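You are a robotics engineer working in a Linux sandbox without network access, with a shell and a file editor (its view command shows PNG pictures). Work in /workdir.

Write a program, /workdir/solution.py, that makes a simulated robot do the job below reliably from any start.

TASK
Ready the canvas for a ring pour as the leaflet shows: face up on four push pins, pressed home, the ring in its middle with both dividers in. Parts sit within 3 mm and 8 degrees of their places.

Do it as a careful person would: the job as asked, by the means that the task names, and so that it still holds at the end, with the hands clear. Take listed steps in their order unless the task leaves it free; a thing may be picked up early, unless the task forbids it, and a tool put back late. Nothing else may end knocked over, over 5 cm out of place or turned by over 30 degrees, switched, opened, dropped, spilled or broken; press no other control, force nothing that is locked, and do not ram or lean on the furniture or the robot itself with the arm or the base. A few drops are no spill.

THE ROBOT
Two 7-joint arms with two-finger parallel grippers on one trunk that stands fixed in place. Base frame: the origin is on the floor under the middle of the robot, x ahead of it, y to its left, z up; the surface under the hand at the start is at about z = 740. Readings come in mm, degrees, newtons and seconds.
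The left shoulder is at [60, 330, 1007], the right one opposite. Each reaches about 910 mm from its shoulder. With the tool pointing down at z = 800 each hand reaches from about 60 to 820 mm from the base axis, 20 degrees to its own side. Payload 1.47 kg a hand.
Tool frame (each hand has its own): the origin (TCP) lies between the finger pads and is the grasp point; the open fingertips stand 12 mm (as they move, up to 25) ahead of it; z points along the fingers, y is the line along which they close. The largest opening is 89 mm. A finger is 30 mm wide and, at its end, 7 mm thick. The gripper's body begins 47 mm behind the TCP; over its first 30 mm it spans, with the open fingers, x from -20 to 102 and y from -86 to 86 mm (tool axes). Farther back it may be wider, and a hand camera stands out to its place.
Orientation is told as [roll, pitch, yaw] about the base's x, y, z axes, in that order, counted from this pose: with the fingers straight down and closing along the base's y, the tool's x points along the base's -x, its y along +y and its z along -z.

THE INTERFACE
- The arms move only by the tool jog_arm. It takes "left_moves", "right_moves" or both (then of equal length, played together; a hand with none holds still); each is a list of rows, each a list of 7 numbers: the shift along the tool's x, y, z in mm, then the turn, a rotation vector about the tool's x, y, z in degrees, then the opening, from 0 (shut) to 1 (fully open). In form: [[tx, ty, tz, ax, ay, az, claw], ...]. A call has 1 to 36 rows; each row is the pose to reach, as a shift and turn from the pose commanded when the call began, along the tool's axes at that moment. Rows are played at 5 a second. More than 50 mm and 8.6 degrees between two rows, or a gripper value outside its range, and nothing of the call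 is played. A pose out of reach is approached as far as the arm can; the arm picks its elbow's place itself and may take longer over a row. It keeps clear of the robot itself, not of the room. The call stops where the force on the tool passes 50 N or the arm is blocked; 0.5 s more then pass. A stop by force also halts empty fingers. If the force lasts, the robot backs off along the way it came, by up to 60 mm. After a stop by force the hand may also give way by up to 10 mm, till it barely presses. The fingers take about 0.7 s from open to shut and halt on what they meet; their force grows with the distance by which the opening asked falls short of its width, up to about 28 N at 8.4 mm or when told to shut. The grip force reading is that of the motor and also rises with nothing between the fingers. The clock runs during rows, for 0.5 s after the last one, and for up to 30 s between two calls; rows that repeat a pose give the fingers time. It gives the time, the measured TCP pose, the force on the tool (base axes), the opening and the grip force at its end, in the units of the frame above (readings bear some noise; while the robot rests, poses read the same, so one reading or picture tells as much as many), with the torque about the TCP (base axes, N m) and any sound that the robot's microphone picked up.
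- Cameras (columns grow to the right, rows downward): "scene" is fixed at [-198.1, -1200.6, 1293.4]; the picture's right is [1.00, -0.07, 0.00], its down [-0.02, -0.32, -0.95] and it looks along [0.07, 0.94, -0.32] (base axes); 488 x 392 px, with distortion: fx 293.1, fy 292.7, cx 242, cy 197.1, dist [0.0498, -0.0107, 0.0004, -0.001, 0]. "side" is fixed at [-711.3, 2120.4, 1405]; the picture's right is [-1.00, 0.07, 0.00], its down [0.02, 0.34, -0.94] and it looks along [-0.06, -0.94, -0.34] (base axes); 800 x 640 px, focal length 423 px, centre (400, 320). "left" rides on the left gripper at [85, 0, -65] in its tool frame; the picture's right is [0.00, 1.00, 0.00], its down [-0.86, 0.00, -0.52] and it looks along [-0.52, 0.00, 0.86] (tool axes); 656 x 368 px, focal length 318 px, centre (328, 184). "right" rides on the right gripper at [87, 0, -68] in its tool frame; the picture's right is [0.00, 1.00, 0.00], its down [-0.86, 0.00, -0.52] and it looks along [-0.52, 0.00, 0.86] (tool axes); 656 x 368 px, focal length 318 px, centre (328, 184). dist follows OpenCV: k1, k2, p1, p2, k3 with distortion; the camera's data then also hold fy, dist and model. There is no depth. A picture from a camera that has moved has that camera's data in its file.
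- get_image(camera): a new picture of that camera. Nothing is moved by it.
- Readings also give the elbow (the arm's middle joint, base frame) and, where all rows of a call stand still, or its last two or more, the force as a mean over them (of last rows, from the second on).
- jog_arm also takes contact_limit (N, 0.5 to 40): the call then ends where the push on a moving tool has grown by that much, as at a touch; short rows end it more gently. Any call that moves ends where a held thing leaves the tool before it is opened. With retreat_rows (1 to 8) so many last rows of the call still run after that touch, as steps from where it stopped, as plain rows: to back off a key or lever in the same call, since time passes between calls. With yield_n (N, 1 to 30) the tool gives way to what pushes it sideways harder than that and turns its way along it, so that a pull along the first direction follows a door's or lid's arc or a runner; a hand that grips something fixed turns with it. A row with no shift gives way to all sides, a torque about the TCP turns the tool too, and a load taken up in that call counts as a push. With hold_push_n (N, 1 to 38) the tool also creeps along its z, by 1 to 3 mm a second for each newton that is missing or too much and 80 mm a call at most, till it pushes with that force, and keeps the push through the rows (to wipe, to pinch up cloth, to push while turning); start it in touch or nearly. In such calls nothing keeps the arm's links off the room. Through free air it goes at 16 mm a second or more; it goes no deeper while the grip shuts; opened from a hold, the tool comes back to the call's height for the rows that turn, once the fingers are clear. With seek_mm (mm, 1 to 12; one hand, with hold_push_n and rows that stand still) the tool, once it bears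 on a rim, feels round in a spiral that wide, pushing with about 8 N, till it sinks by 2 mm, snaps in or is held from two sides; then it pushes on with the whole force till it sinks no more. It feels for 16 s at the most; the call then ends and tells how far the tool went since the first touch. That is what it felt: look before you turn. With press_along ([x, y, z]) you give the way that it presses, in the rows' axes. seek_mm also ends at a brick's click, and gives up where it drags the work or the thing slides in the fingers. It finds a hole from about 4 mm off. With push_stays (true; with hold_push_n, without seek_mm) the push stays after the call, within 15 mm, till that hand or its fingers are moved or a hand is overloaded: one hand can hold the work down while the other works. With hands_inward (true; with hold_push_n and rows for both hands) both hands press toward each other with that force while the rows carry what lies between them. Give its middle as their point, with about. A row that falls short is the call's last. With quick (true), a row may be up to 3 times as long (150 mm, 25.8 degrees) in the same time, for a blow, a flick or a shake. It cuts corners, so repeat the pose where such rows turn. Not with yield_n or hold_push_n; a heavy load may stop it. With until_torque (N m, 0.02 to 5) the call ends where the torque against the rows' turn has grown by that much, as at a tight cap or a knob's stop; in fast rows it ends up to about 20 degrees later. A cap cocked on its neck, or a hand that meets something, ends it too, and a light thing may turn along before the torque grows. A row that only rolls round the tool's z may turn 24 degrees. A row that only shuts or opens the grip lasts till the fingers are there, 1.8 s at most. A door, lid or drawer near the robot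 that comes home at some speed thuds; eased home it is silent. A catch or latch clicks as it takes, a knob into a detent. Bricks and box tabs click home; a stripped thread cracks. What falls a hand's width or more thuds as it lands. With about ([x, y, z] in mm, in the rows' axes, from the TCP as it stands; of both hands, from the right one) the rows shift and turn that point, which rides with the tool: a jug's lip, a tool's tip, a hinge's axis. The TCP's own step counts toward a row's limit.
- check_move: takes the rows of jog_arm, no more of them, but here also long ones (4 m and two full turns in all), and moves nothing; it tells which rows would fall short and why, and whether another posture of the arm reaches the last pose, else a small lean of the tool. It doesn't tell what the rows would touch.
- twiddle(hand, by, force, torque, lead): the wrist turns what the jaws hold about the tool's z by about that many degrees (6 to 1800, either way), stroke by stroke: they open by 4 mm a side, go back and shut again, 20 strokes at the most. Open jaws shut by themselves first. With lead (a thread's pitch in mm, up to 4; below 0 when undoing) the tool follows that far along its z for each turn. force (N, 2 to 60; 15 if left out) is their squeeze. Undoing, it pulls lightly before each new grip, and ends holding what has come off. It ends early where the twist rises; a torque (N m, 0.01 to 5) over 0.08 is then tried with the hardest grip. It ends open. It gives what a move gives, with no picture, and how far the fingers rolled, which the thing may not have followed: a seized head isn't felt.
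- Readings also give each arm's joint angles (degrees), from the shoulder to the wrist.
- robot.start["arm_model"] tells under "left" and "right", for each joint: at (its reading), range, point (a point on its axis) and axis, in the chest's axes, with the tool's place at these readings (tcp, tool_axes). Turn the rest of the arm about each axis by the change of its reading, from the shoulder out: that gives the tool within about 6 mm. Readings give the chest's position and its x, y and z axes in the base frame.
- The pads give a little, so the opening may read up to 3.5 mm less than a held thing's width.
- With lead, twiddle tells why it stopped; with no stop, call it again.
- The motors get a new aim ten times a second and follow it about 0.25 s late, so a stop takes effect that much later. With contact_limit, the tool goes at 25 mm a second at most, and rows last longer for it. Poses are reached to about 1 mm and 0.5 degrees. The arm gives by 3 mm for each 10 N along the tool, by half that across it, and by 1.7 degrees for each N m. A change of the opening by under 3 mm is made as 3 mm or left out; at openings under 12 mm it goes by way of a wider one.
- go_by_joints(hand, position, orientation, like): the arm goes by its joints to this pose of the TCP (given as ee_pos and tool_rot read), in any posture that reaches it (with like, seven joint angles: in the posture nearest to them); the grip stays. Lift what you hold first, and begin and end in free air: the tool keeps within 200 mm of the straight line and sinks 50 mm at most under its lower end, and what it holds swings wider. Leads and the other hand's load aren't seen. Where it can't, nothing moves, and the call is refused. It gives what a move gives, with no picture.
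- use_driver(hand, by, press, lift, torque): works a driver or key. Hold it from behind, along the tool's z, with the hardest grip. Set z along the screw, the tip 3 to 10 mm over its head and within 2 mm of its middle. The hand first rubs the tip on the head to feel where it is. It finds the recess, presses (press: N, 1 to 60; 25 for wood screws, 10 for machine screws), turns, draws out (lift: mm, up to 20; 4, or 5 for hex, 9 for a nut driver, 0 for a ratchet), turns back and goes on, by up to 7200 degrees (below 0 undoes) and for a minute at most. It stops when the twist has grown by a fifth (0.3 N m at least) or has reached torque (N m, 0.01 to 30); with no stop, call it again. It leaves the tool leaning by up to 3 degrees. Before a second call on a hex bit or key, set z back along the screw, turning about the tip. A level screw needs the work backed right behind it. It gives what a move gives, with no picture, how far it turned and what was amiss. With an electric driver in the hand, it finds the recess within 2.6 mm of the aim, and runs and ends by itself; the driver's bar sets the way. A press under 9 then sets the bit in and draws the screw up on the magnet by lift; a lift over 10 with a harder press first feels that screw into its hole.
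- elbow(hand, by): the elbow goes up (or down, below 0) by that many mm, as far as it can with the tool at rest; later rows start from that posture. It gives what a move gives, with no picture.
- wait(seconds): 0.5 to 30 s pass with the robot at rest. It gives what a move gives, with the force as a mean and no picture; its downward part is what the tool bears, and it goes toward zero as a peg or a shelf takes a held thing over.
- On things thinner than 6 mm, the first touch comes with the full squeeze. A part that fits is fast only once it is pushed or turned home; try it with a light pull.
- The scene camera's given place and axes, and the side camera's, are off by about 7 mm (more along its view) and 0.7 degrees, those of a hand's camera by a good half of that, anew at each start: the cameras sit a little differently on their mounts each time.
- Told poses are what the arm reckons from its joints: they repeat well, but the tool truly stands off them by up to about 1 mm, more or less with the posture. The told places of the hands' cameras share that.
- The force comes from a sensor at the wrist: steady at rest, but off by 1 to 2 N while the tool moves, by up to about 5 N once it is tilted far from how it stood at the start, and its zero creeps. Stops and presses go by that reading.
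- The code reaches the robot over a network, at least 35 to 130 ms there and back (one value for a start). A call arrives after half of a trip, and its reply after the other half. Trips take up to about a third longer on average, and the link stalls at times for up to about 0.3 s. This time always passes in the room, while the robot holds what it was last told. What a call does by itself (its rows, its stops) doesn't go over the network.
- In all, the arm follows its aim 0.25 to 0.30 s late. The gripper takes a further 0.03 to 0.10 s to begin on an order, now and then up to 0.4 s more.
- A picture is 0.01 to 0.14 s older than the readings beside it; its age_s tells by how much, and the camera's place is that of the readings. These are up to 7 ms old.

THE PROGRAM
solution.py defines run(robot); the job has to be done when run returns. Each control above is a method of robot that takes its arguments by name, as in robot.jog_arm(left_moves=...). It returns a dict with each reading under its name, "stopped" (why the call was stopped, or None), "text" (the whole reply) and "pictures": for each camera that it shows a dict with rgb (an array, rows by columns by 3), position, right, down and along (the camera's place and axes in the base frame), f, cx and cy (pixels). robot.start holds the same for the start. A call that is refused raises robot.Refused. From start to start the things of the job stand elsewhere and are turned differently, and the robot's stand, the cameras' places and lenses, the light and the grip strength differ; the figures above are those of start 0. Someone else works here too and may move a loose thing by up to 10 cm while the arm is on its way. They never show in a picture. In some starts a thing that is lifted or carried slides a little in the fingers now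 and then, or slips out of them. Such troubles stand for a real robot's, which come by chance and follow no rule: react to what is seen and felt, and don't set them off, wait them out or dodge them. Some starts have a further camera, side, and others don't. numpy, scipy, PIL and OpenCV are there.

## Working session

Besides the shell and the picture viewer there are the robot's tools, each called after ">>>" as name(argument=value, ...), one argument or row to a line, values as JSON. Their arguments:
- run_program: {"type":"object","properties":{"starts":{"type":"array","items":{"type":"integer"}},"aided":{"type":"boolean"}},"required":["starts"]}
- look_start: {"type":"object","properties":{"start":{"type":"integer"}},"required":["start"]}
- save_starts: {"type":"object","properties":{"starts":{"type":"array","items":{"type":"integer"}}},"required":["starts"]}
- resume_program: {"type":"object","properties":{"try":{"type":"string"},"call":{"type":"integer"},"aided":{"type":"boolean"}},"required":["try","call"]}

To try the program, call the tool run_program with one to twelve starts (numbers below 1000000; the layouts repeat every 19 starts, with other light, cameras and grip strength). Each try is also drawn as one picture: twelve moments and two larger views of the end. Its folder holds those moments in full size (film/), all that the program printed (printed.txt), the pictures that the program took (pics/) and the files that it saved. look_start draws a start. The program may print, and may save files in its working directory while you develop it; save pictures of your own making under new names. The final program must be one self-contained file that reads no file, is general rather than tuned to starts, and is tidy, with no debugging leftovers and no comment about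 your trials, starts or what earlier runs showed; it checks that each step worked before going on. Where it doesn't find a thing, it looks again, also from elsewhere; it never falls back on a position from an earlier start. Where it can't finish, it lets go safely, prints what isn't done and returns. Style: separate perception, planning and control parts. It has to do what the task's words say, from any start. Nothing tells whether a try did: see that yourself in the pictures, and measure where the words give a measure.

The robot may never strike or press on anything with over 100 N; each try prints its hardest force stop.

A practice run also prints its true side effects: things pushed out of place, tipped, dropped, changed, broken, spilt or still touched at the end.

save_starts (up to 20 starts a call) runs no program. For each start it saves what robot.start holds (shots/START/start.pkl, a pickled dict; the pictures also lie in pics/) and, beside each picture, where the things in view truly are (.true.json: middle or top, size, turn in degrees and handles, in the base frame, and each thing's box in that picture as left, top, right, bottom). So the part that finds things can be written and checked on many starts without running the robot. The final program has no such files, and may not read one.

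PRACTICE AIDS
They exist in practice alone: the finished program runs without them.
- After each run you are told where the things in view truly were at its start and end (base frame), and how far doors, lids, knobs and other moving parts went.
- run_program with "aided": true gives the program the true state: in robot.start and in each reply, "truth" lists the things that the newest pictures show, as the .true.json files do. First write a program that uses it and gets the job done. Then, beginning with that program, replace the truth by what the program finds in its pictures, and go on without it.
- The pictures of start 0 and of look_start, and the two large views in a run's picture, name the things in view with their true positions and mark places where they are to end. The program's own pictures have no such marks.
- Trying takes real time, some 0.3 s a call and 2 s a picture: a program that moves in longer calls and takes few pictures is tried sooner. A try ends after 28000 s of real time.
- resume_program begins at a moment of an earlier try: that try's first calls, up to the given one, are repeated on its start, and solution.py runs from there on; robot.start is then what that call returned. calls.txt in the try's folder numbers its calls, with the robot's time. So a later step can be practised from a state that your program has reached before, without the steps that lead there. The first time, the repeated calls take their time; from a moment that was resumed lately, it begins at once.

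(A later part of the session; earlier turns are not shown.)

>>> run_program(
  starts=[51,52,53,54,55,56,57,58,59,60,61,62],
  aided=true,
)

```text
start 51: the program ran to its end; ended at 1226 s after 778 calls; force stops 0; side effects: none; picture: runs/034_start51/film.png
truly, at the start (base frame, mm): primed canvas middle [472.0, -60.0, 755.0], turned -90.0 degrees; pouring ring middle [542.0, -396.0, 769.0], turned -111.0 degrees; pink divider middle [513.0, -250.0, 776.0], turned 0.0 degrees; teal divider middle [513.0, -320.0, 776.0], turned 0.0 degrees; push pin middle [364.0, 83.0, 755.0], turned 141.0 degrees; push pin middle [447.0, 109.0, 755.0], turned 134.0 degrees; push pin middle [370.0, 267.0, 755.0], turned -27.0 degrees; push pin middle [511.0, 215.0, 755.0], turned 69.0 degrees; canvas work board middle [450.0, -60.0, 751.0], turned -90.0 degrees
truly, at the end (base frame, mm): primed canvas middle [474.0, -66.0, 778.0], turned -91.0 degrees; pouring ring middle [474.0, -66.0, 810.0], turned -91.0 degrees; pink divider middle [475.0, -67.0, 818.0], turned -91.0 degrees; teal divider middle [475.0, -66.0, 818.0], turned -1.0 degrees; push pin middle [389.0, 21.0, 762.0], turned 96.0 degrees; push pin middle [561.0, 19.0, 762.0], turned 83.0 degrees; push pin middle [559.0, -154.0, 762.0], turned 102.0 degrees; push pin middle [387.0, -152.0, 762.0], turned 75.0 degrees; teal mailer left inner wall middle [435.0, -731.0, 741.0], turned to 0.0 degrees (shut 90.0, open 0.0); teal mailer left wall top middle [435.0, -765.0, 741.0], turned to 0.0 degrees (shut 90.0, open 0.0); teal mailer left outer wall middle [435.0, -800.0, 741.0], turned to -0.0 degrees (shut 90.0, open 0.0)
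truly, parts that move: teal mailer left inner wall turns from 90 (shut) to 0 (open) degrees: 0 at the start, 0 to 0 on the way, 0 at the end; teal mailer left wall top turns from 90 (shut) to 0 (open) degrees: 0 at the start, 0 to 0 on the way, 0 at the end; teal mailer left outer wall turns from 90 (shut) to 0 (open) degrees: -0 at the start, -0 to -0 on the way, -0 at the end; teal mailer left back ear turns from 90 (shut) to 0 (open) degrees: 0 at the start, 0 to 0 on the way, 0 at the end; teal mailer left lid wing turns from 90 (shut) to 0 (open) degrees: 0 at the start, 0 to 0 on the way, 0 at the end

start 52: the program ran to its end; ended at 855 s after 506 calls; force stops 0; side effects: none; picture: runs/034_start52/film.png
truly, at the start (base frame, mm): primed canvas middle [468.0, -75.0, 755.0], turned -89.0 degrees; pouring ring middle [592.0, -327.0, 769.0], turned -177.0 degrees; pink divider middle [510.0, -264.0, 776.0], turned 1.0 degrees; teal divider middle [511.0, -334.0, 776.0], turned 1.0 degrees; push pin middle [320.0, 146.0, 755.0], turned 93.0 degrees; push pin middle [395.0, 196.0, 755.0], turned -18.0 degrees; push pin middle [354.0, 90.0, 755.0], turned -98.0 degrees; push pin middle [506.0, 145.0, 755.0], turned -63.0 degrees; canvas work board middle [446.0, -75.0, 751.0], turned -89.0 degrees; leaflet middle [773.0, -77.0, 873.0], turned -83.0 degrees
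truly, at the end (base frame, mm): primed canvas middle [482.0, -130.0, 755.0], turned -89.0 degrees; pouring ring middle [592.0, -327.0, 769.0], turned -177.0 degrees; pink divider middle [510.0, -264.0, 776.0], turned 1.0 degrees; teal divider middle [511.0, -334.0, 776.0], turned 1.0 degrees; push pin middle [572.0, -6.0, 755.0], turned -3.0 degrees; push pin middle [395.0, 195.0, 755.0], turned -18.0 degrees; push pin middle [452.0, -73.0, 759.0], turned -44.0 degrees; push pin middle [506.0, 145.0, 755.0], turned -63.0 degrees; teal mailer left inner wall middle [435.0, -731.0, 741.0], turned to 0.0 degrees (shut 90.0, open 0.0); teal mailer left wall top middle [435.0, -765.0, 741.0], turned to 0.0 degrees (shut 90.0, open 0.0); teal mailer left outer wall middle [435.0, -800.0, 741.0], turned to -0.0 degrees (shut 90.0, open 0.0); teal mailer left front ear middle [349.0, -810.0, 741.0], turned to -0.0 degrees (shut 90.0, open 0.0)
truly, parts that move: teal mailer left inner wall turns from 90 (shut) to 0 (open) degrees: 0 at the start, 0 to 0 on the way, 0 at the end; teal mailer left wall top turns from 90 (shut) to 0 (open) degrees: 0 at the start, 0 to 0 on the way, 0 at the end; teal mailer left outer wall turns from 90 (shut) to 0 (open) degrees: -0 at the start, -0 to -0 on the way, -0 at the end; teal mailer left front ear turns from 90 (shut) to 0 (open) degrees: -0 at the start, -0 to -0 on the way, -0 at the end
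not done the pin at the near left corner a finger came down on something

start 53: the program ran to its end; ended at 1571 s after 944 calls; force stops 0; side effects: none; picture: runs/034_start53/film.png
truly, at the start (base frame, mm): primed canvas middle [461.0, 85.0, 755.0], turned -90.0 degrees; pouring ring middle [350.0, -194.0, 769.0], turned -120.0 degrees; pink divider middle [501.0, -105.0, 776.0], turned 0.0 degrees; teal divider middle [500.0, -175.0, 776.0], turned 0.0 degrees; push pin middle [574.0, 308.0, 755.0], turned -48.0 degrees; push pin middle [589.0, 231.0, 755.0], turned 74.0 degrees; canvas work board middle [439.0, 85.0, 751.0], turned -90.0 degrees; leaflet middle [763.0, 84.0, 873.0], turned -95.0 degrees
truly, at the end (base frame, mm): primed canvas middle [453.0, 104.0, 777.0], turned -145.0 degrees; pouring ring middle [453.0, 104.0, 809.0], turned -145.0 degrees; pink divider middle [453.0, 105.0, 818.0], turned -55.0 degrees; teal divider middle [453.0, 105.0, 818.0], turned 35.0 degrees; push pin middle [433.0, -16.0, 762.0], turned 36.0 degrees; push pin middle [333.0, 125.0, 762.0], turned 24.0 degrees; teal mailer left inner wall middle [435.0, -581.0, 741.0], turned to 0.0 degrees (shut 90.0, open 0.0); teal mailer left wall top middle [435.0, -615.0, 741.0], turned to 0.0 degrees (shut 90.0, open 0.0); teal mailer left outer wall middle [435.0, -650.0, 741.0], turned to -0.0 degrees (shut 90.0, open 0.0); teal mailer left front ear middle [348.0, -660.0, 741.0], turned to -0.0 degrees (shut 90.0, open 0.0)
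truly, parts that move: teal mailer left inner wall turns from 90 (shut) to 0 (open) degrees: 0 at the start, 0 to 0 on the way, 0 at the end; teal mailer left wall top turns from 90 (shut) to 0 (open) degrees: 0 at the start, 0 to 0 on the way, 0 at the end; teal mailer left outer wall turns from 90 (shut) to 0 (open) degrees: -0 at the start, -0 to -0 on the way, -0 at the end; teal mailer left front ear turns from 90 (shut) to 0 (open) degrees: -0 at the start, -0 to -0 on the way, -0 at the end

start 54: the program ran to its end; ended at 1465 s after 862 calls; force stops 0; side effects: none; picture: runs/034_start54/film.png
truly, at the start (base frame, mm): primed canvas middle [472.0, -60.0, 755.0], turned -90.0 degrees; pouring ring middle [438.0, -242.0, 769.0], turned 8.0 degrees; pink divider middle [513.0, -250.0, 776.0], turned 0.0 degrees; teal divider middle [513.0, -320.0, 776.0], turned 0.0 degrees; push pin middle [537.0, 67.0, 755.0], turned 14.0 degrees; push pin middle [573.0, 93.0, 755.0], turned 25.0 degrees; push pin middle [334.0, 22.0, 755.0], turned -144.0 degrees; canvas work board middle [450.0, -60.0, 751.0], turned -90.0 degrees; leaflet middle [749.0, -147.0, 873.0], turned -95.0 degrees
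truly, at the end (base frame, mm): primed canvas middle [462.0, -58.0, 777.0], turned -90.0 degrees; pouring ring middle [462.0, -60.0, 809.0], turned -2.0 degrees; pink divider middle [463.0, -59.0, 818.0], turned 88.0 degrees; teal divider middle [462.0, -60.0, 818.0], turned 178.0 degrees; push pin middle [549.0, 27.0, 762.0], turned 77.0 degrees; push pin middle [375.0, -144.0, 762.0], turned 80.0 degrees; teal mailer left inner wall middle [435.0, -731.0, 741.0], turned to 0.0 degrees (shut 90.0, open 0.0); teal mailer left wall top middle [435.0, -765.0, 741.0], turned to 0.0 degrees (shut 90.0, open 0.0); teal mailer left outer wall middle [435.0, -800.0, 741.0], turned to -0.0 degrees (shut 90.0, open 0.0)
truly, parts that move: teal mailer left inner wall turns from 90 (shut) to 0 (open) degrees: 0 at the start, 0 to 0 on the way, 0 at the end; teal mailer left outer wall turns from 90 (shut) to 0 (open) degrees: -0 at the start, -0 to -0 on the way, -0 at the end; teal mailer left wall top turns from 90 (shut) to 0 (open) degrees: 0 at the start, 0 to 0 on the way, 0 at the end

start 55: the program ran to its end; ended at 1364 s after 862 calls; force stops 0; side effects: none; picture: runs/034_start55/film.png
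truly, at the start (base frame, mm): primed canvas middle [422.0, -10.0, 755.0], turned -90.0 degrees; pouring ring middle [369.0, -309.0, 769.0], turned -33.0 degrees; pink divider middle [463.0, -200.0, 776.0], turned 0.0 degrees; teal divider middle [463.0, -270.0, 776.0], turned 0.0 degrees; push pin middle [257.0, 181.0, 755.0], turned 105.0 degrees; push pin middle [329.0, 154.0, 755.0], turned -168.0 degrees; push pin middle [280.0, 41.0, 755.0], turned 129.0 degrees; push pin middle [337.0, 250.0, 755.0], turned 13.0 degrees; canvas work board middle [400.0, -10.0, 751.0], turned -90.0 degrees; leaflet middle [708.0, -21.0, 873.0], turned -86.0 degrees
truly, at the end (base frame, mm): primed canvas middle [423.0, -35.0, 777.0], turned -90.0 degrees; pouring ring middle [422.0, -36.0, 809.0], turned -1.0 degrees; pink divider middle [422.0, -35.0, 818.0], turned -92.0 degrees; teal divider middle [423.0, -35.0, 818.0], turned 179.0 degrees; push pin middle [336.0, -121.0, 762.0], turned 101.0 degrees; push pin middle [508.0, -121.0, 762.0], turned 122.0 degrees; teal mailer left inner wall middle [385.0, -681.0, 741.0], turned to 0.0 degrees (shut 90.0, open 0.0); teal mailer left wall top middle [385.0, -715.0, 741.0], turned to 0.0 degrees (shut 90.0, open 0.0); teal mailer left outer wall middle [385.0, -750.0, 741.0], turned to -0.0 degrees (shut 90.0, open 0.0)
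truly, parts that move: teal mailer left inner wall turns from 90 (shut) to 0 (open) degrees: 0 at the start, 0 to 0 on the way, 0 at the end; teal mailer left outer wall turns from 90 (shut) to 0 (open) degrees: -0 at the start, -0 to -0 on the way, -0 at the end; teal mailer left front ear turns from 90 (shut) to 0 (open) degrees: -0 at the start, -0 to -0 on the way, -0 at the end; teal mailer left wall top turns from 90 (shut) to 0 (open) degrees: 0 at the start, 0 to 0 on the way, 0 at the end

start 56: the program ran to its end; ended at 2638 s after 1682 calls; force stops 0; side effects: none; picture: runs/034_start56/film.png
truly, at the start (base frame, mm): primed canvas middle [472.0, 90.0, 755.0], turned -90.0 degrees; pouring ring middle [570.0, -240.0, 769.0], turned -54.0 degrees; pink divider middle [513.0, -100.0, 776.0], turned 0.0 degrees; teal divider middle [513.0, -170.0, 776.0], turned 0.0 degrees; push pin middle [533.0, 398.0, 755.0], turned 85.0 degrees; push pin middle [557.0, 272.0, 755.0], turned 12.0 degrees; push pin middle [328.0, 219.0, 755.0], turned 163.0 degrees; push pin middle [570.0, 219.0, 755.0], turned 27.0 degrees; canvas work board middle [450.0, 90.0, 751.0], turned -90.0 degrees; leaflet middle [756.0, 174.0, 873.0], turned -93.0 degrees
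truly, at the end (base frame, mm): primed canvas middle [464.0, 110.0, 777.0], turned -89.0 degrees; pouring ring middle [462.0, 110.0, 809.0], turned 3.0 degrees; pink divider middle [527.0, 104.0, 787.0], turned 132.0 degrees; teal divider middle [512.0, -170.0, 776.0], turned 0.0 degrees; push pin middle [549.0, 197.0, 762.0], turned 146.0 degrees; push pin middle [378.0, 23.0, 762.0], turned 102.0 degrees; push pin middle [551.0, 25.0, 762.0], turned 76.0 degrees; teal mailer left inner wall middle [435.0, -581.0, 741.0], turned to 0.0 degrees (shut 90.0, open 0.0); teal mailer left wall top middle [435.0, -615.0, 741.0], turned to 0.0 degrees (shut 90.0, open 0.0); teal mailer left outer wall middle [435.0, -650.0, 741.0], turned to -0.0 degrees (shut 90.0, open 0.0)
truly, parts that move: teal mailer left inner wall turns from 90 (shut) to 0 (open) degrees: 0 at the start, 0 to 0 on the way, 0 at the end; teal mailer left wall top turns from 90 (shut) to 0 (open) degrees: 0 at the start, 0 to 0 on the way, 0 at the end; teal mailer left outer wall turns from 90 (shut) to 0 (open) degrees: -0 at the start, -0 to -0 on the way, -0 at the end; teal mailer left back ear turns from 90 (shut) to 0 (open) degrees: 0 at the start, 0 to 0 on the way, 0 at the end; teal mailer left lid wing turns from 90 (shut) to 0 (open) degrees: 0 at the start, 0 to 0 on the way, 0 at the end
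not done putting the pink divider in what the right hand held has slipped out

start 57: the program ran to its end; ended at 1465 s after 924 calls; force stops 0; side effects: none; picture: runs/034_start57/film.png
truly, at the start (base frame, mm): primed canvas middle [422.0, -10.0, 755.0], turned -90.0 degrees; pouring ring middle [287.0, -213.0, 769.0], turned 61.0 degrees; pink divider middle [463.0, -200.0, 776.0], turned 0.0 degrees; teal divider middle [463.0, -270.0, 776.0], turned 0.0 degrees; push pin middle [330.0, 211.0, 755.0], turned -171.0 degrees; push pin middle [494.0, 264.0, 755.0], turned 45.0 degrees; push pin middle [483.0, 211.0, 755.0], turned -32.0 degrees; push pin middle [390.0, 345.0, 755.0], turned 27.0 degrees; canvas work board middle [400.0, -10.0, 751.0], turned -90.0 degrees; leaflet middle [697.0, 4.0, 873.0], turned -96.0 degrees
truly, at the end (base frame, mm): primed canvas middle [419.0, 14.0, 777.0], turned -88.0 degrees; pouring ring middle [419.0, 14.0, 809.0], turned 91.0 degrees; pink divider middle [419.0, 14.0, 818.0], turned 91.0 degrees; teal divider middle [419.0, 13.0, 818.0], turned 1.0 degrees; push pin middle [335.0, -75.0, 762.0], turned 84.0 degrees; teal mailer left inner wall middle [385.0, -681.0, 741.0], turned to 0.0 degrees (shut 90.0, open 0.0); teal mailer left wall top middle [385.0, -715.0, 741.0], turned to 0.0 degrees (shut 90.0, open 0.0); teal mailer left outer wall middle [385.0, -750.0, 741.0], turned to -0.0 degrees (shut 90.0, open 0.0)
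truly, parts that move: teal mailer left inner wall turns from 90 (shut) to 0 (open) degrees: 0 at the start, 0 to 0 on the way, 0 at the end; teal mailer left wall top turns from 90 (shut) to 0 (open) degrees: 0 at the start, 0 to 0 on the way, 0 at the end; teal mailer left outer wall turns from 90 (shut) to 0 (open) degrees: -0 at the start, -0 to -0 on the way, -0 at the end

start 58: the program ran to its end; ended at 1453 s after 874 calls; force stops 0; side effects: none; picture: runs/034_start58/film.png
truly, at the start (base frame, mm): primed canvas middle [472.0, 90.0, 755.0], turned -90.0 degrees; pouring ring middle [340.0, -152.0, 769.0], turned -13.0 degrees; pink divider middle [513.0, -100.0, 776.0], turned 0.0 degrees; teal divider middle [513.0, -170.0, 776.0], turned 0.0 degrees; push pin middle [319.0, 230.0, 755.0], turned 107.0 degrees; push pin middle [471.0, -40.0, 755.0], turned 115.0 degrees; push pin middle [382.0, 414.0, 755.0], turned -150.0 degrees; canvas work board middle [450.0, 90.0, 751.0], turned -90.0 degrees; leaflet middle [766.0, 52.0, 873.0], turned -100.0 degrees
truly, at the end (base frame, mm): primed canvas middle [460.0, 82.0, 777.0], turned -91.0 degrees; pouring ring middle [459.0, 81.0, 809.0], turned -1.0 degrees; pink divider middle [459.0, 81.0, 818.0], turned -91.0 degrees; teal divider middle [460.0, 81.0, 818.0], turned -2.0 degrees; push pin middle [372.0, -3.0, 762.0], turned 101.0 degrees; teal mailer left inner wall middle [435.0, -581.0, 741.0], turned to 0.0 degrees (shut 90.0, open 0.0); teal mailer left wall top middle [435.0, -615.0, 741.0], turned to 0.0 degrees (shut 90.0, open 0.0); teal mailer left outer wall middle [435.0, -650.0, 741.0], turned to -0.0 degrees (shut 90.0, open 0.0)
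truly, parts that move: teal mailer left inner wall turns from 90 (shut) to 0 (open) degrees: 0 at the start, 0 to 0 on the way, 0 at the end; teal mailer left wall top turns from 90 (shut) to 0 (open) degrees: 0 at the start, 0 to 0 on the way, 0 at the end; teal mailer left outer wall turns from 90 (shut) to 0 (open) degrees: -0 at the start, -0 to -0 on the way, -0 at the end

start 59: the program ran to its end; ended at 890 s after 566 calls; force stops 0; side effects: none; picture: runs/034_start59/film.png
truly, at the start (base frame, mm): primed canvas middle [472.0, 40.0, 755.0], turned -90.0 degrees; pouring ring middle [364.0, -225.0, 769.0], turned 98.0 degrees; pink divider middle [513.0, -150.0, 776.0], turned 0.0 degrees; teal divider middle [513.0, -220.0, 776.0], turned 0.0 degrees; push pin middle [535.0, 197.0, 755.0], turned 20.0 degrees; push pin middle [433.0, 385.0, 755.0], turned 95.0 degrees; push pin middle [294.0, 116.0, 755.0], turned 167.0 degrees; push pin middle [340.0, 59.0, 755.0], turned -112.0 degrees; canvas work board middle [450.0, 40.0, 751.0], turned -90.0 degrees; leaflet middle [757.0, 36.0, 873.0], turned -81.0 degrees
truly, at the end (base frame, mm): primed canvas middle [462.0, 32.0, 777.0], turned -90.0 degrees; pouring ring middle [461.0, 31.0, 809.0], turned 89.0 degrees; pink divider middle [461.0, 31.0, 818.0], turned -91.0 degrees; teal divider middle [462.0, 31.0, 818.0], turned -1.0 degrees; push pin middle [375.0, -54.0, 762.0], turned -119.0 degrees; push pin middle [549.0, 118.0, 762.0], turned 99.0 degrees; push pin middle [548.0, -55.0, 762.0], turned 78.0 degrees; teal mailer left inner wall middle [435.0, -631.0, 741.0], turned to 0.0 degrees (shut 90.0, open 0.0); teal mailer left wall top middle [435.0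, -665.0, 741.0], turned to 0.0 degrees (shut 90.0, open 0.0); teal mailer left outer wall middle [435.0, -700.0, 741.0], turned to -0.0 degrees (shut 90.0, open 0.0)
truly, parts that move: teal mailer left inner wall turns from 90 (shut) to 0 (open) degrees: 0 at the start, 0 to 0 on the way, 0 at the end; teal mailer left wall top turns from 90 (shut) to 0 (open) degrees: 0 at the start, 0 to 0 on the way, 0 at the end; teal mailer left outer wall turns from 90 (shut) to 0 (open) degrees: -0 at the start, -0 to -0 on the way, -0 at the end

start 60: the program ran to its end; ended at 1879 s after 1073 calls; force stops 0; side effects: none; picture: runs/034_start60/film.png
truly, at the start (base frame, mm): primed canvas middle [465.0, -21.0, 755.0], turned -89.0 degrees; pouring ring middle [459.0, -337.0, 769.0], turned -6.0 degrees; pink divider middle [507.0, -211.0, 776.0], turned 1.0 degrees; teal divider middle [508.0, -281.0, 776.0], turned 1.0 degrees; push pin middle [351.0, 307.0, 755.0], turned 118.0 degrees; push pin middle [388.0, 200.0, 755.0], turned -148.0 degrees; push pin middle [453.0, 330.0, 755.0], turned 37.0 degrees; push pin middle [445.0, 286.0, 755.0], turned 62.0 degrees; canvas work board middle [443.0, -22.0, 751.0], turned -89.0 degrees; leaflet middle [733.0, 117.0, 873.0], turned -90.0 degrees
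truly, at the end (base frame, mm): primed canvas middle [456.0, -26.0, 777.0], turned 159.0 degrees; pouring ring middle [455.0, -26.0, 809.0], turned -21.0 degrees; pink divider middle [456.0, -26.0, 818.0], turned -111.0 degrees; teal divider middle [456.0, -26.0, 818.0], turned 159.0 degrees; push pin middle [568.0, 24.0, 762.0], turned -12.0 degrees; push pin middle [345.0, -76.0, 762.0], turned 80.0 degrees; push pin middle [506.0, -137.0, 762.0], turned -29.0 degrees; push pin middle [407.0, 85.0, 762.0], turned -10.0 degrees; teal mailer left inner wall middle [435.0, -631.0, 741.0], turned to 0.0 degrees (shut 90.0, open 0.0); teal mailer left wall top middle [435.0, -665.0, 741.0], turned to 0.0 degrees (shut 90.0, open 0.0); teal mailer left outer wall middle [435.0, -700.0, 741.0], turned to -0.0 degrees (shut 90.0, open 0.0); teal mailer left front ear middle [348.0, -710.0, 741.0], turned to -0.0 degrees (shut 90.0, open 0.0); teal mailer left back ear middle [522.0, -710.0, 741.0], turned to 0.0 degrees (shut 90.0, open 0.0)
truly, parts that move: teal mailer left inner wall turns from 90 (shut) to 0 (open) degrees: 0 at the start, 0 to 0 on the way, 0 at the end; teal mailer left wall top turns from 90 (shut) to 0 (open) degrees: 0 at the start, 0 to 0 on the way, 0 at the end; teal mailer left outer wall turns from 90 (shut) to 0 (open) degrees: -0 at the start, -0 to -0 on the way, -0 at the end; teal mailer left front ear turns from 90 (shut) to 0 (open) degrees: -0 at the start, -0 to -0 on the way, -0 at the end; teal mailer left back ear turns from 90 (shut) to 0 (open) degrees: 0 at the start, 0 to 0 on the way, 0 at the end; teal mailer left lid wing turns from 90 (shut) to 0 (open) degrees: 0 at the start, 0 to 0 on the way, 0 at the end

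start 61: the program ran to its end; ended at 1437 s after 861 calls; force stops 0; side effects: none; picture: runs/034_start61/film.png
truly, at the start (base frame, mm): primed canvas middle [465.0, 82.0, 755.0], turned -91.0 degrees; pouring ring middle [324.0, -160.0, 769.0], turned -170.0 degrees; pink divider middle [504.0, -109.0, 776.0], turned -1.0 degrees; teal divider middle [503.0, -179.0, 776.0], turned -1.0 degrees; push pin middle [320.0, 47.0, 755.0], turned -107.0 degrees; push pin middle [496.0, 407.0, 755.0], turned -154.0 degrees; push pin middle [327.0, 108.0, 755.0], turned 109.0 degrees; canvas work board middle [443.0, 82.0, 751.0], turned -91.0 degrees
truly, at the end (base frame, mm): primed canvas middle [469.0, 97.0, 778.0], turned -89.0 degrees; pouring ring middle [468.0, 98.0, 810.0], turned 179.0 degrees; pink divider middle [468.0, 98.0, 818.0], turned 89.0 degrees; teal divider middle [469.0, 98.0, 818.0], turned 179.0 degrees; push pin middle [384.0, 10.0, 762.0], turned 100.0 degrees; teal mailer left inner wall middle [435.0, -581.0, 741.0], turned to 0.0 degrees (shut 90.0, open 0.0); teal mailer left wall top middle [435.0, -615.0, 741.0], turned to 0.0 degrees (shut 90.0, open 0.0); teal mailer left outer wall middle [435.0, -650.0, 741.0], turned to -0.0 degrees (shut 90.0, open 0.0); teal mailer left front ear middle [349.0, -660.0, 741.0], turned to -0.0 degrees (shut 90.0, open 0.0)
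truly, parts that move: teal mailer left inner wall turns from 90 (shut) to 0 (open) degrees: 0 at the start, 0 to 0 on the way, 0 at the end; teal mailer left wall top turns from 90 (shut) to 0 (open) degrees: 0 at the start, 0 to 0 on the way, 0 at the end; teal mailer left outer wall turns from 90 (shut) to 0 (open) degrees: -0 at the start, -0 to -0 on the way, -0 at the end; teal mailer left front ear turns from 90 (shut) to 0 (open) degrees: -0 at the start, -0 to -0 on the way, -0 at the end

start 62: the program ran to its end; ended at 1046 s after 672 calls; force stops 0; side effects: none; picture: runs/034_start62/film.png
truly, at the start (base frame, mm): primed canvas middle [472.0, -60.0, 755.0], turned -90.0 degrees; pouring ring middle [433.0, -279.0, 769.0], turned -152.0 degrees; pink divider middle [513.0, -250.0, 776.0], turned 0.0 degrees; teal divider middle [513.0, -320.0, 776.0], turned 0.0 degrees; push pin middle [603.0, 62.0, 755.0], turned -30.0 degrees; push pin middle [475.0, 273.0, 755.0], turned 117.0 degrees; push pin middle [468.0, 98.0, 755.0], turned 83.0 degrees; push pin middle [586.0, 163.0, 755.0], turned 173.0 degrees; canvas work board middle [450.0, -60.0, 751.0], turned -90.0 degrees; leaflet middle [758.0, -10.0, 873.0], turned -84.0 degrees
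truly, at the end (base frame, mm): primed canvas middle [467.0, -61.0, 777.0], turned 102.0 degrees; pouring ring middle [467.0, -60.0, 809.0], turned -169.0 degrees; pink divider middle [467.0, -60.0, 818.0], turned 101.0 degrees; teal divider middle [467.0, -60.0, 818.0], turned 11.0 degrees; push pin middle [400.0, -163.0, 762.0], turned -90.0 degrees; push pin middle [365.0, 6.0, 762.0], turned 68.0 degrees; push pin middle [534.0, 41.0, 762.0], turned -45.0 degrees; push pin middle [569.0, -128.0, 762.0], turned -37.0 degrees; teal mailer left inner wall middle [435.0, -731.0, 741.0], turned to 0.0 degrees (shut 90.0, open 0.0); teal mailer left wall top middle [435.0, -765.0, 741.0], turned to 0.0 degrees (shut 90.0, open 0.0); teal mailer left outer wall middle [435.0, -800.0, 741.0], turned to -0.0 degrees (shut 90.0, open 0.0)
truly, parts that move: teal mailer left inner wall turns from 90 (shut) to 0 (open) degrees: 0 at the start, 0 to 0 on the way, 0 at the end; teal mailer left outer wall turns from 90 (shut) to 0 (open) degrees: -0 at the start, -0 to -0 on the way, -0 at the end; teal mailer left wall top turns from 90 (shut) to 0 (open) degrees: 0 at the start, 0 to 0 on the way, 0 at the end
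```

```bash
cd /workdir; python sm.py 034
```

```text
034_start51 1226s ring 0.0 0 z 778 810 818 818 tilt 180 0 yaw 0 90 
    711 *pink [2,3,817] y-29 t7 | 806 *pink [-8,-9,834] y-76 t90 | 986 *teal [21,-67,788] y-2 t90 | 1046 *teal [41,-76,788] y39 t90
034_start52 855s ring 225.6 2 z 755 769 776 776 tilt 0 0 yaw 90 90 
    143 *Pin | 414 there is no room to grip a pin | 458 a finger came down on something | 498 a finger came down on something | 571 a finger came down on something | 612 a finger came down on something | 684 a finger came down on something | 726 a finger came down on something | 794 a finger came down on something | 838 a finger came down on something | NOT DONE the pin at the near left corner a finger came down on something
034_start53 1570s ring 0.0 0 z 777 809 818 818 tilt 180 0 yaw 90 0 
    257 *Pin | 344 *Pin | 774 *Body [412,68,843] y-161 t118 | 864 *Ring [-104,-298,769] y-120 t0 | 920 *Ring [-101,-291,769] y-121 t0 | 1065 *pink [47,-209,776] y-1 t0 | 1120 *pink [47,-209,776] y-1 t0 | 1230 pink divider wasn't seen in its grooves | 1388 pink divider wasn't seen in its grooves | 1533 a divider isn't in its grooves
034_start54 1465s ring 2.0 -2 z 777 809 818 818 tilt 180 0 yaw 178 88 
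    478 pin has slid in fingers | 650 *Body [445,11,848] y-77 t88 | 734 *Body [463,-40,755] y-90 t0 | 923 *pink [25,-61,788] y14 t90 | 1088 *teal [56,-228,763] y-9 t90 | 1152 *teal [56,-228,763] y-10 t90 | 1287 left hand held has slipped out
034_start55 1364s ring 1.4 -1 z 777 809 818 818 tilt 180 0 yaw 178 89 
    145 left hand held has slipped out | 198 *Pin | 681 right hand held has slipped out | 749 left hand held has slipped out | 811 right hand held has slipped out | 915 *pink [43,-165,776] y0 t0 | 986 *pink [-14,-2,834] y-139 t90 | 1146 *teal [43,-235,776] y0 t0 | 1203 *teal [21,-58,788] y23 t90
034_start56 2638s ring 2.0 2 z 777 809 787 776 tilt 180 180 yaw 41 89 
    119 a pin has been moved | 612 *Body [463,96,807] y-89 t31 | 682 *Body [460,80,800] y-90 t165 | 746 *Ring [144,-198,769] y-22 t180 | 801 *Ring [98,-135,769] y-13 t180 | 935 *pink [-1,1,862] y-84 t2 | 1063 *pink [0,-2,815] y-44 t18 | 1251 pink divider didn't go into its grooves | 1448 pink divider didn't go into its grooves | 1464 right hand held has slipped out | 1633 pink divider didn't go into its grooves | 1831 pink divider didn't go into its grooves | 1995 right hand held has slipped out | 2173 pink divider didn't go into its grooves | 2332 pink divider didn't go into its grooves | 2491 pink divider didn't go into its grooves | 2618 right hand held has slipped out | NOT DONE putting the pink divider in what the right hand held has slipped out
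034_start57 1465s ring 0.0 -1 z 777 809 818 818 tilt 180 0 yaw 179 89 
    432 a pin has been moved | 490 *Pin | 531 *Pin | 690 *Body [422,-5,755] y-90 t0 | 757 *Body [416,-14,801] y-90 t165 | 825 *Ring [-133,-221,769] y59 t0 | 935 *pink [32,-126,747] y1 t90 | 990 *pink [32,-125,747] y1 t90 | 1210 *teal [38,-170,756] y16 t76 | 1270 *teal [30,-137,747] y15 t90 | 1340 left hand held has slipped out
034_start58 1452s ring 1.4 0 z 777 809 818 818 tilt 180 0 yaw 0 89 
    411 left hand held has slipped out | 492 *Pin | 568 *Pin | 942 fingers missed ring | 1061 *pink [-3,-2,816] y-65 t0 | 1176 *pink [1,0,816] y-63 t10
034_start59 890s ring 1.4 -1 z 777 809 818 818 tilt 180 0 yaw 179 89 
    234 *Pin
034_start60 1879s ring 1.0 0 z 777 809 818 818 tilt 180 0 yaw 90 0 
    500 *Pin | 623 right hand held has slipped out | 685 left hand held has slipped out | 809 *pink [50,-184,776] y0 t0 | 869 *pink [3,-85,787] y-20 t90 | 1023 *teal [111,-204,756] y-81 t106 | 1210 there is no room to grip teal divider | 1408 there is no room to grip teal divider | 1553 *teal [86,-139,755] y158 t74 | 1676 left hand held has slipped out | 1746 left hand held has slipped out
034_start61 1437s ring 1.4 -2 z 778 810 818 818 tilt 180 0 yaw 178 88 
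    555 *Body [464,72,796] y-90 t168 | 672 *pink [28,-131,747] y0 t90 | 735 *pink [21,-48,788] y104 t90 | 989 *teal [90,-218,758] y-73 t106 | 1175 there is no room to grip teal divider | 1241 *teal [85,-201,759] y-130 t103
034_start62 1046s ring 1.0 -1 z 777 809 818 818 tilt 180 0 yaw 179 89 
    134 *Pin | 208 *Pin | 708 left hand held has slipped out | 839 *pink [10,-61,787] y28 t90
```

```bash
cd /workdir && ls && wc -l src/*.py && python sm.py 034
```

```text
ck.sh
crop.py
e1.py
e10.py
e11.py
e12.py
e2.py
e3.py
e4.py
e5.py
e6.py
e7.py
e8.py
e9.py
ed.py
kin.py
lib0.py
mk.sh
mkc.sh
mkf.py
mkr.sh
mont.py
mp.py
ms.sh
off.py
ortho.py
pics
rs.sh
runs
shots
sm.py
solution.py
src
src_bak1
src_bak2
src_bak3
start0
t.sh
t1.py
t10.py
t11.py
t12.py
t13.py
t14.py
t15.py
t16.py
t16b.py
t17.py
t18.py
t19.py
t2.py
t20.py
t3.py
t4.py
t5.py
t6.py
t7.py
t8.py
t9.py
tab.py
tr.sh
v
x0.py
x1.py
x2.py
x3.py
xc.py
xr.py
    28 src/a_const.py
    17 src/a_head.py
    75 src/b_geom.py
   275 src/c_vision.py
   445 src/d_parts.py
    97 src/e_kin.py
   294 src/f_plan.py
   259 src/g_arm.py
   875 src/h_job.py
    12 src/i_run.py
    65 src/z_trace.py
  2442 total
034_start51 1226s ring 0.0 0 z 778 810 818 818 tilt 180 0 yaw 0 90 
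    711 *pink [2,3,817] y-29 t7 | 806 *pink [-8,-9,834] y-76 t90 | 986 *teal [21,-67,788] y-2 t90 | 1046 *teal [41,-76,788] y39 t90
034_start52 855s ring 225.6 2 z 755 769 776 776 tilt 0 0 yaw 90 90 
    143 *Pin | 414 there is no room to grip a pin | 458 a finger came down on something | 498 a finger came down on something | 571 a finger came down on something | 612 a finger came down on something | 684 a finger came down on something | 726 a finger came down on something | 794 a finger came down on something | 838 a finger came down on something | NOT DONE the pin at the near left corner a finger came down on something
034_start53 1570s ring 0.0 0 z 777 809 818 818 tilt 180 0 yaw 90 0 
    257 *Pin | 344 *Pin | 774 *Body [412,68,843] y-161 t118 | 864 *Ring [-104,-298,769] y-120 t0 | 920 *Ring [-101,-291,769] y-121 t0 | 1065 *pink [47,-209,776] y-1 t0 | 1120 *pink [47,-209,776] y-1 t0 | 1230 pink divider wasn't seen in its grooves | 1388 pink divider wasn't seen in its grooves | 1533 a divider isn't in its grooves
034_start54 1465s ring 2.0 -2 z 777 809 818 818 tilt 180 0 yaw 178 88 
    478 pin has slid in fingers | 650 *Body [445,11,848] y-77 t88 | 734 *Body [463,-40,755] y-90 t0 | 923 *pink [25,-61,788] y14 t90 | 1088 *teal [56,-228,763] y-9 t90 | 1152 *teal [56,-228,763] y-10 t90 | 1287 left hand held has slipped out
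034_start55 1364s ring 1.4 -1 z 777 809 818 818 tilt 180 0 yaw 178 89 
    145 left hand held has slipped out | 198 *Pin | 681 right hand held has slipped out | 749 left hand held has slipped out | 811 right hand held has slipped out | 915 *pink [43,-165,776] y0 t0 | 986 *pink [-14,-2,834] y-139 t90 | 1146 *teal [43,-235,776] y0 t0 | 1203 *teal [21,-58,788] y23 t90
034_start56 2638s ring 2.0 2 z 777 809 787 776 tilt 180 180 yaw 41 89 
    119 a pin has been moved | 612 *Body [463,96,807] y-89 t31 | 682 *Body [460,80,800] y-90 t165 | 746 *Ring [144,-198,769] y-22 t180 | 801 *Ring [98,-135,769] y-13 t180 | 935 *pink [-1,1,862] y-84 t2 | 1063 *pink [0,-2,815] y-44 t18 | 1251 pink divider didn't go into its grooves | 1448 pink divider didn't go into its grooves | 1464 right hand held has slipped out | 1633 pink divider didn't go into its grooves | 1831 pink divider didn't go into its grooves | 1995 right hand held has slipped out | 2173 pink divider didn't go into its grooves | 2332 pink divider didn't go into its grooves | 2491 pink divider didn't go into its grooves | 2618 right hand held has slipped out | NOT DONE putting the pink divider in what the right hand held has slipped out
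034_start57 1465s ring 0.0 -1 z 777 809 818 818 tilt 180 0 yaw 179 89 
    432 a pin has been moved | 490 *Pin | 531 *Pin | 690 *Body [422,-5,755] y-90 t0 | 757 *Body [416,-14,801] y-90 t165 | 825 *Ring [-133,-221,769] y59 t0 | 935 *pink [32,-126,747] y1 t90 | 990 *pink [32,-125,747] y1 t90 | 1210 *teal [38,-170,756] y16 t76 | 1270 *teal [30,-137,747] y15 t90 | 1340 left hand held has slipped out
034_start58 1452s ring 1.4 0 z 777 809 818 818 tilt 180 0 yaw 0 89 
    411 left hand held has slipped out | 492 *Pin | 568 *Pin | 942 fingers missed ring | 1061 *pink [-3,-2,816] y-65 t0 | 1176 *pink [1,0,816] y-63 t10
034_start59 890s ring 1.4 -1 z 777 809 818 818 tilt 180 0 yaw 179 89 
    234 *Pin
034_start60 1879s ring 1.0 0 z 777 809 818 818 tilt 180 0 yaw 90 0 
    500 *Pin | 623 right hand held has slipped out | 685 left hand held has slipped out | 809 *pink [50,-184,776] y0 t0 | 869 *pink [3,-85,787] y-20 t90 | 1023 *teal [111,-204,756] y-81 t106 | 1210 there is no room to grip teal divider | 1408 there is no room to grip teal divider | 1553 *teal [86,-139,755] y158 t74 | 1676 left hand held has slipped out | 1746 left hand held has slipped out
034_start61 1437s ring 1.4 -2 z 778 810 818 818 tilt 180 0 yaw 178 88 
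    555 *Body [464,72,796] y-90 t168 | 672 *pink [28,-131,747] y0 t90 | 735 *pink [21,-48,788] y104 t90 | 989 *teal [90,-218,758] y-73 t106 | 1175 there is no room to grip teal divider | 1241 *teal [85,-201,759] y-130 t103
034_start62 1046s ring 1.0 -1 z 777 809 818 818 tilt 180 0 yaw 179 89 
    134 *Pin | 208 *Pin | 708 left hand held has slipped out | 839 *pink [10,-61,787] y28 t90
```

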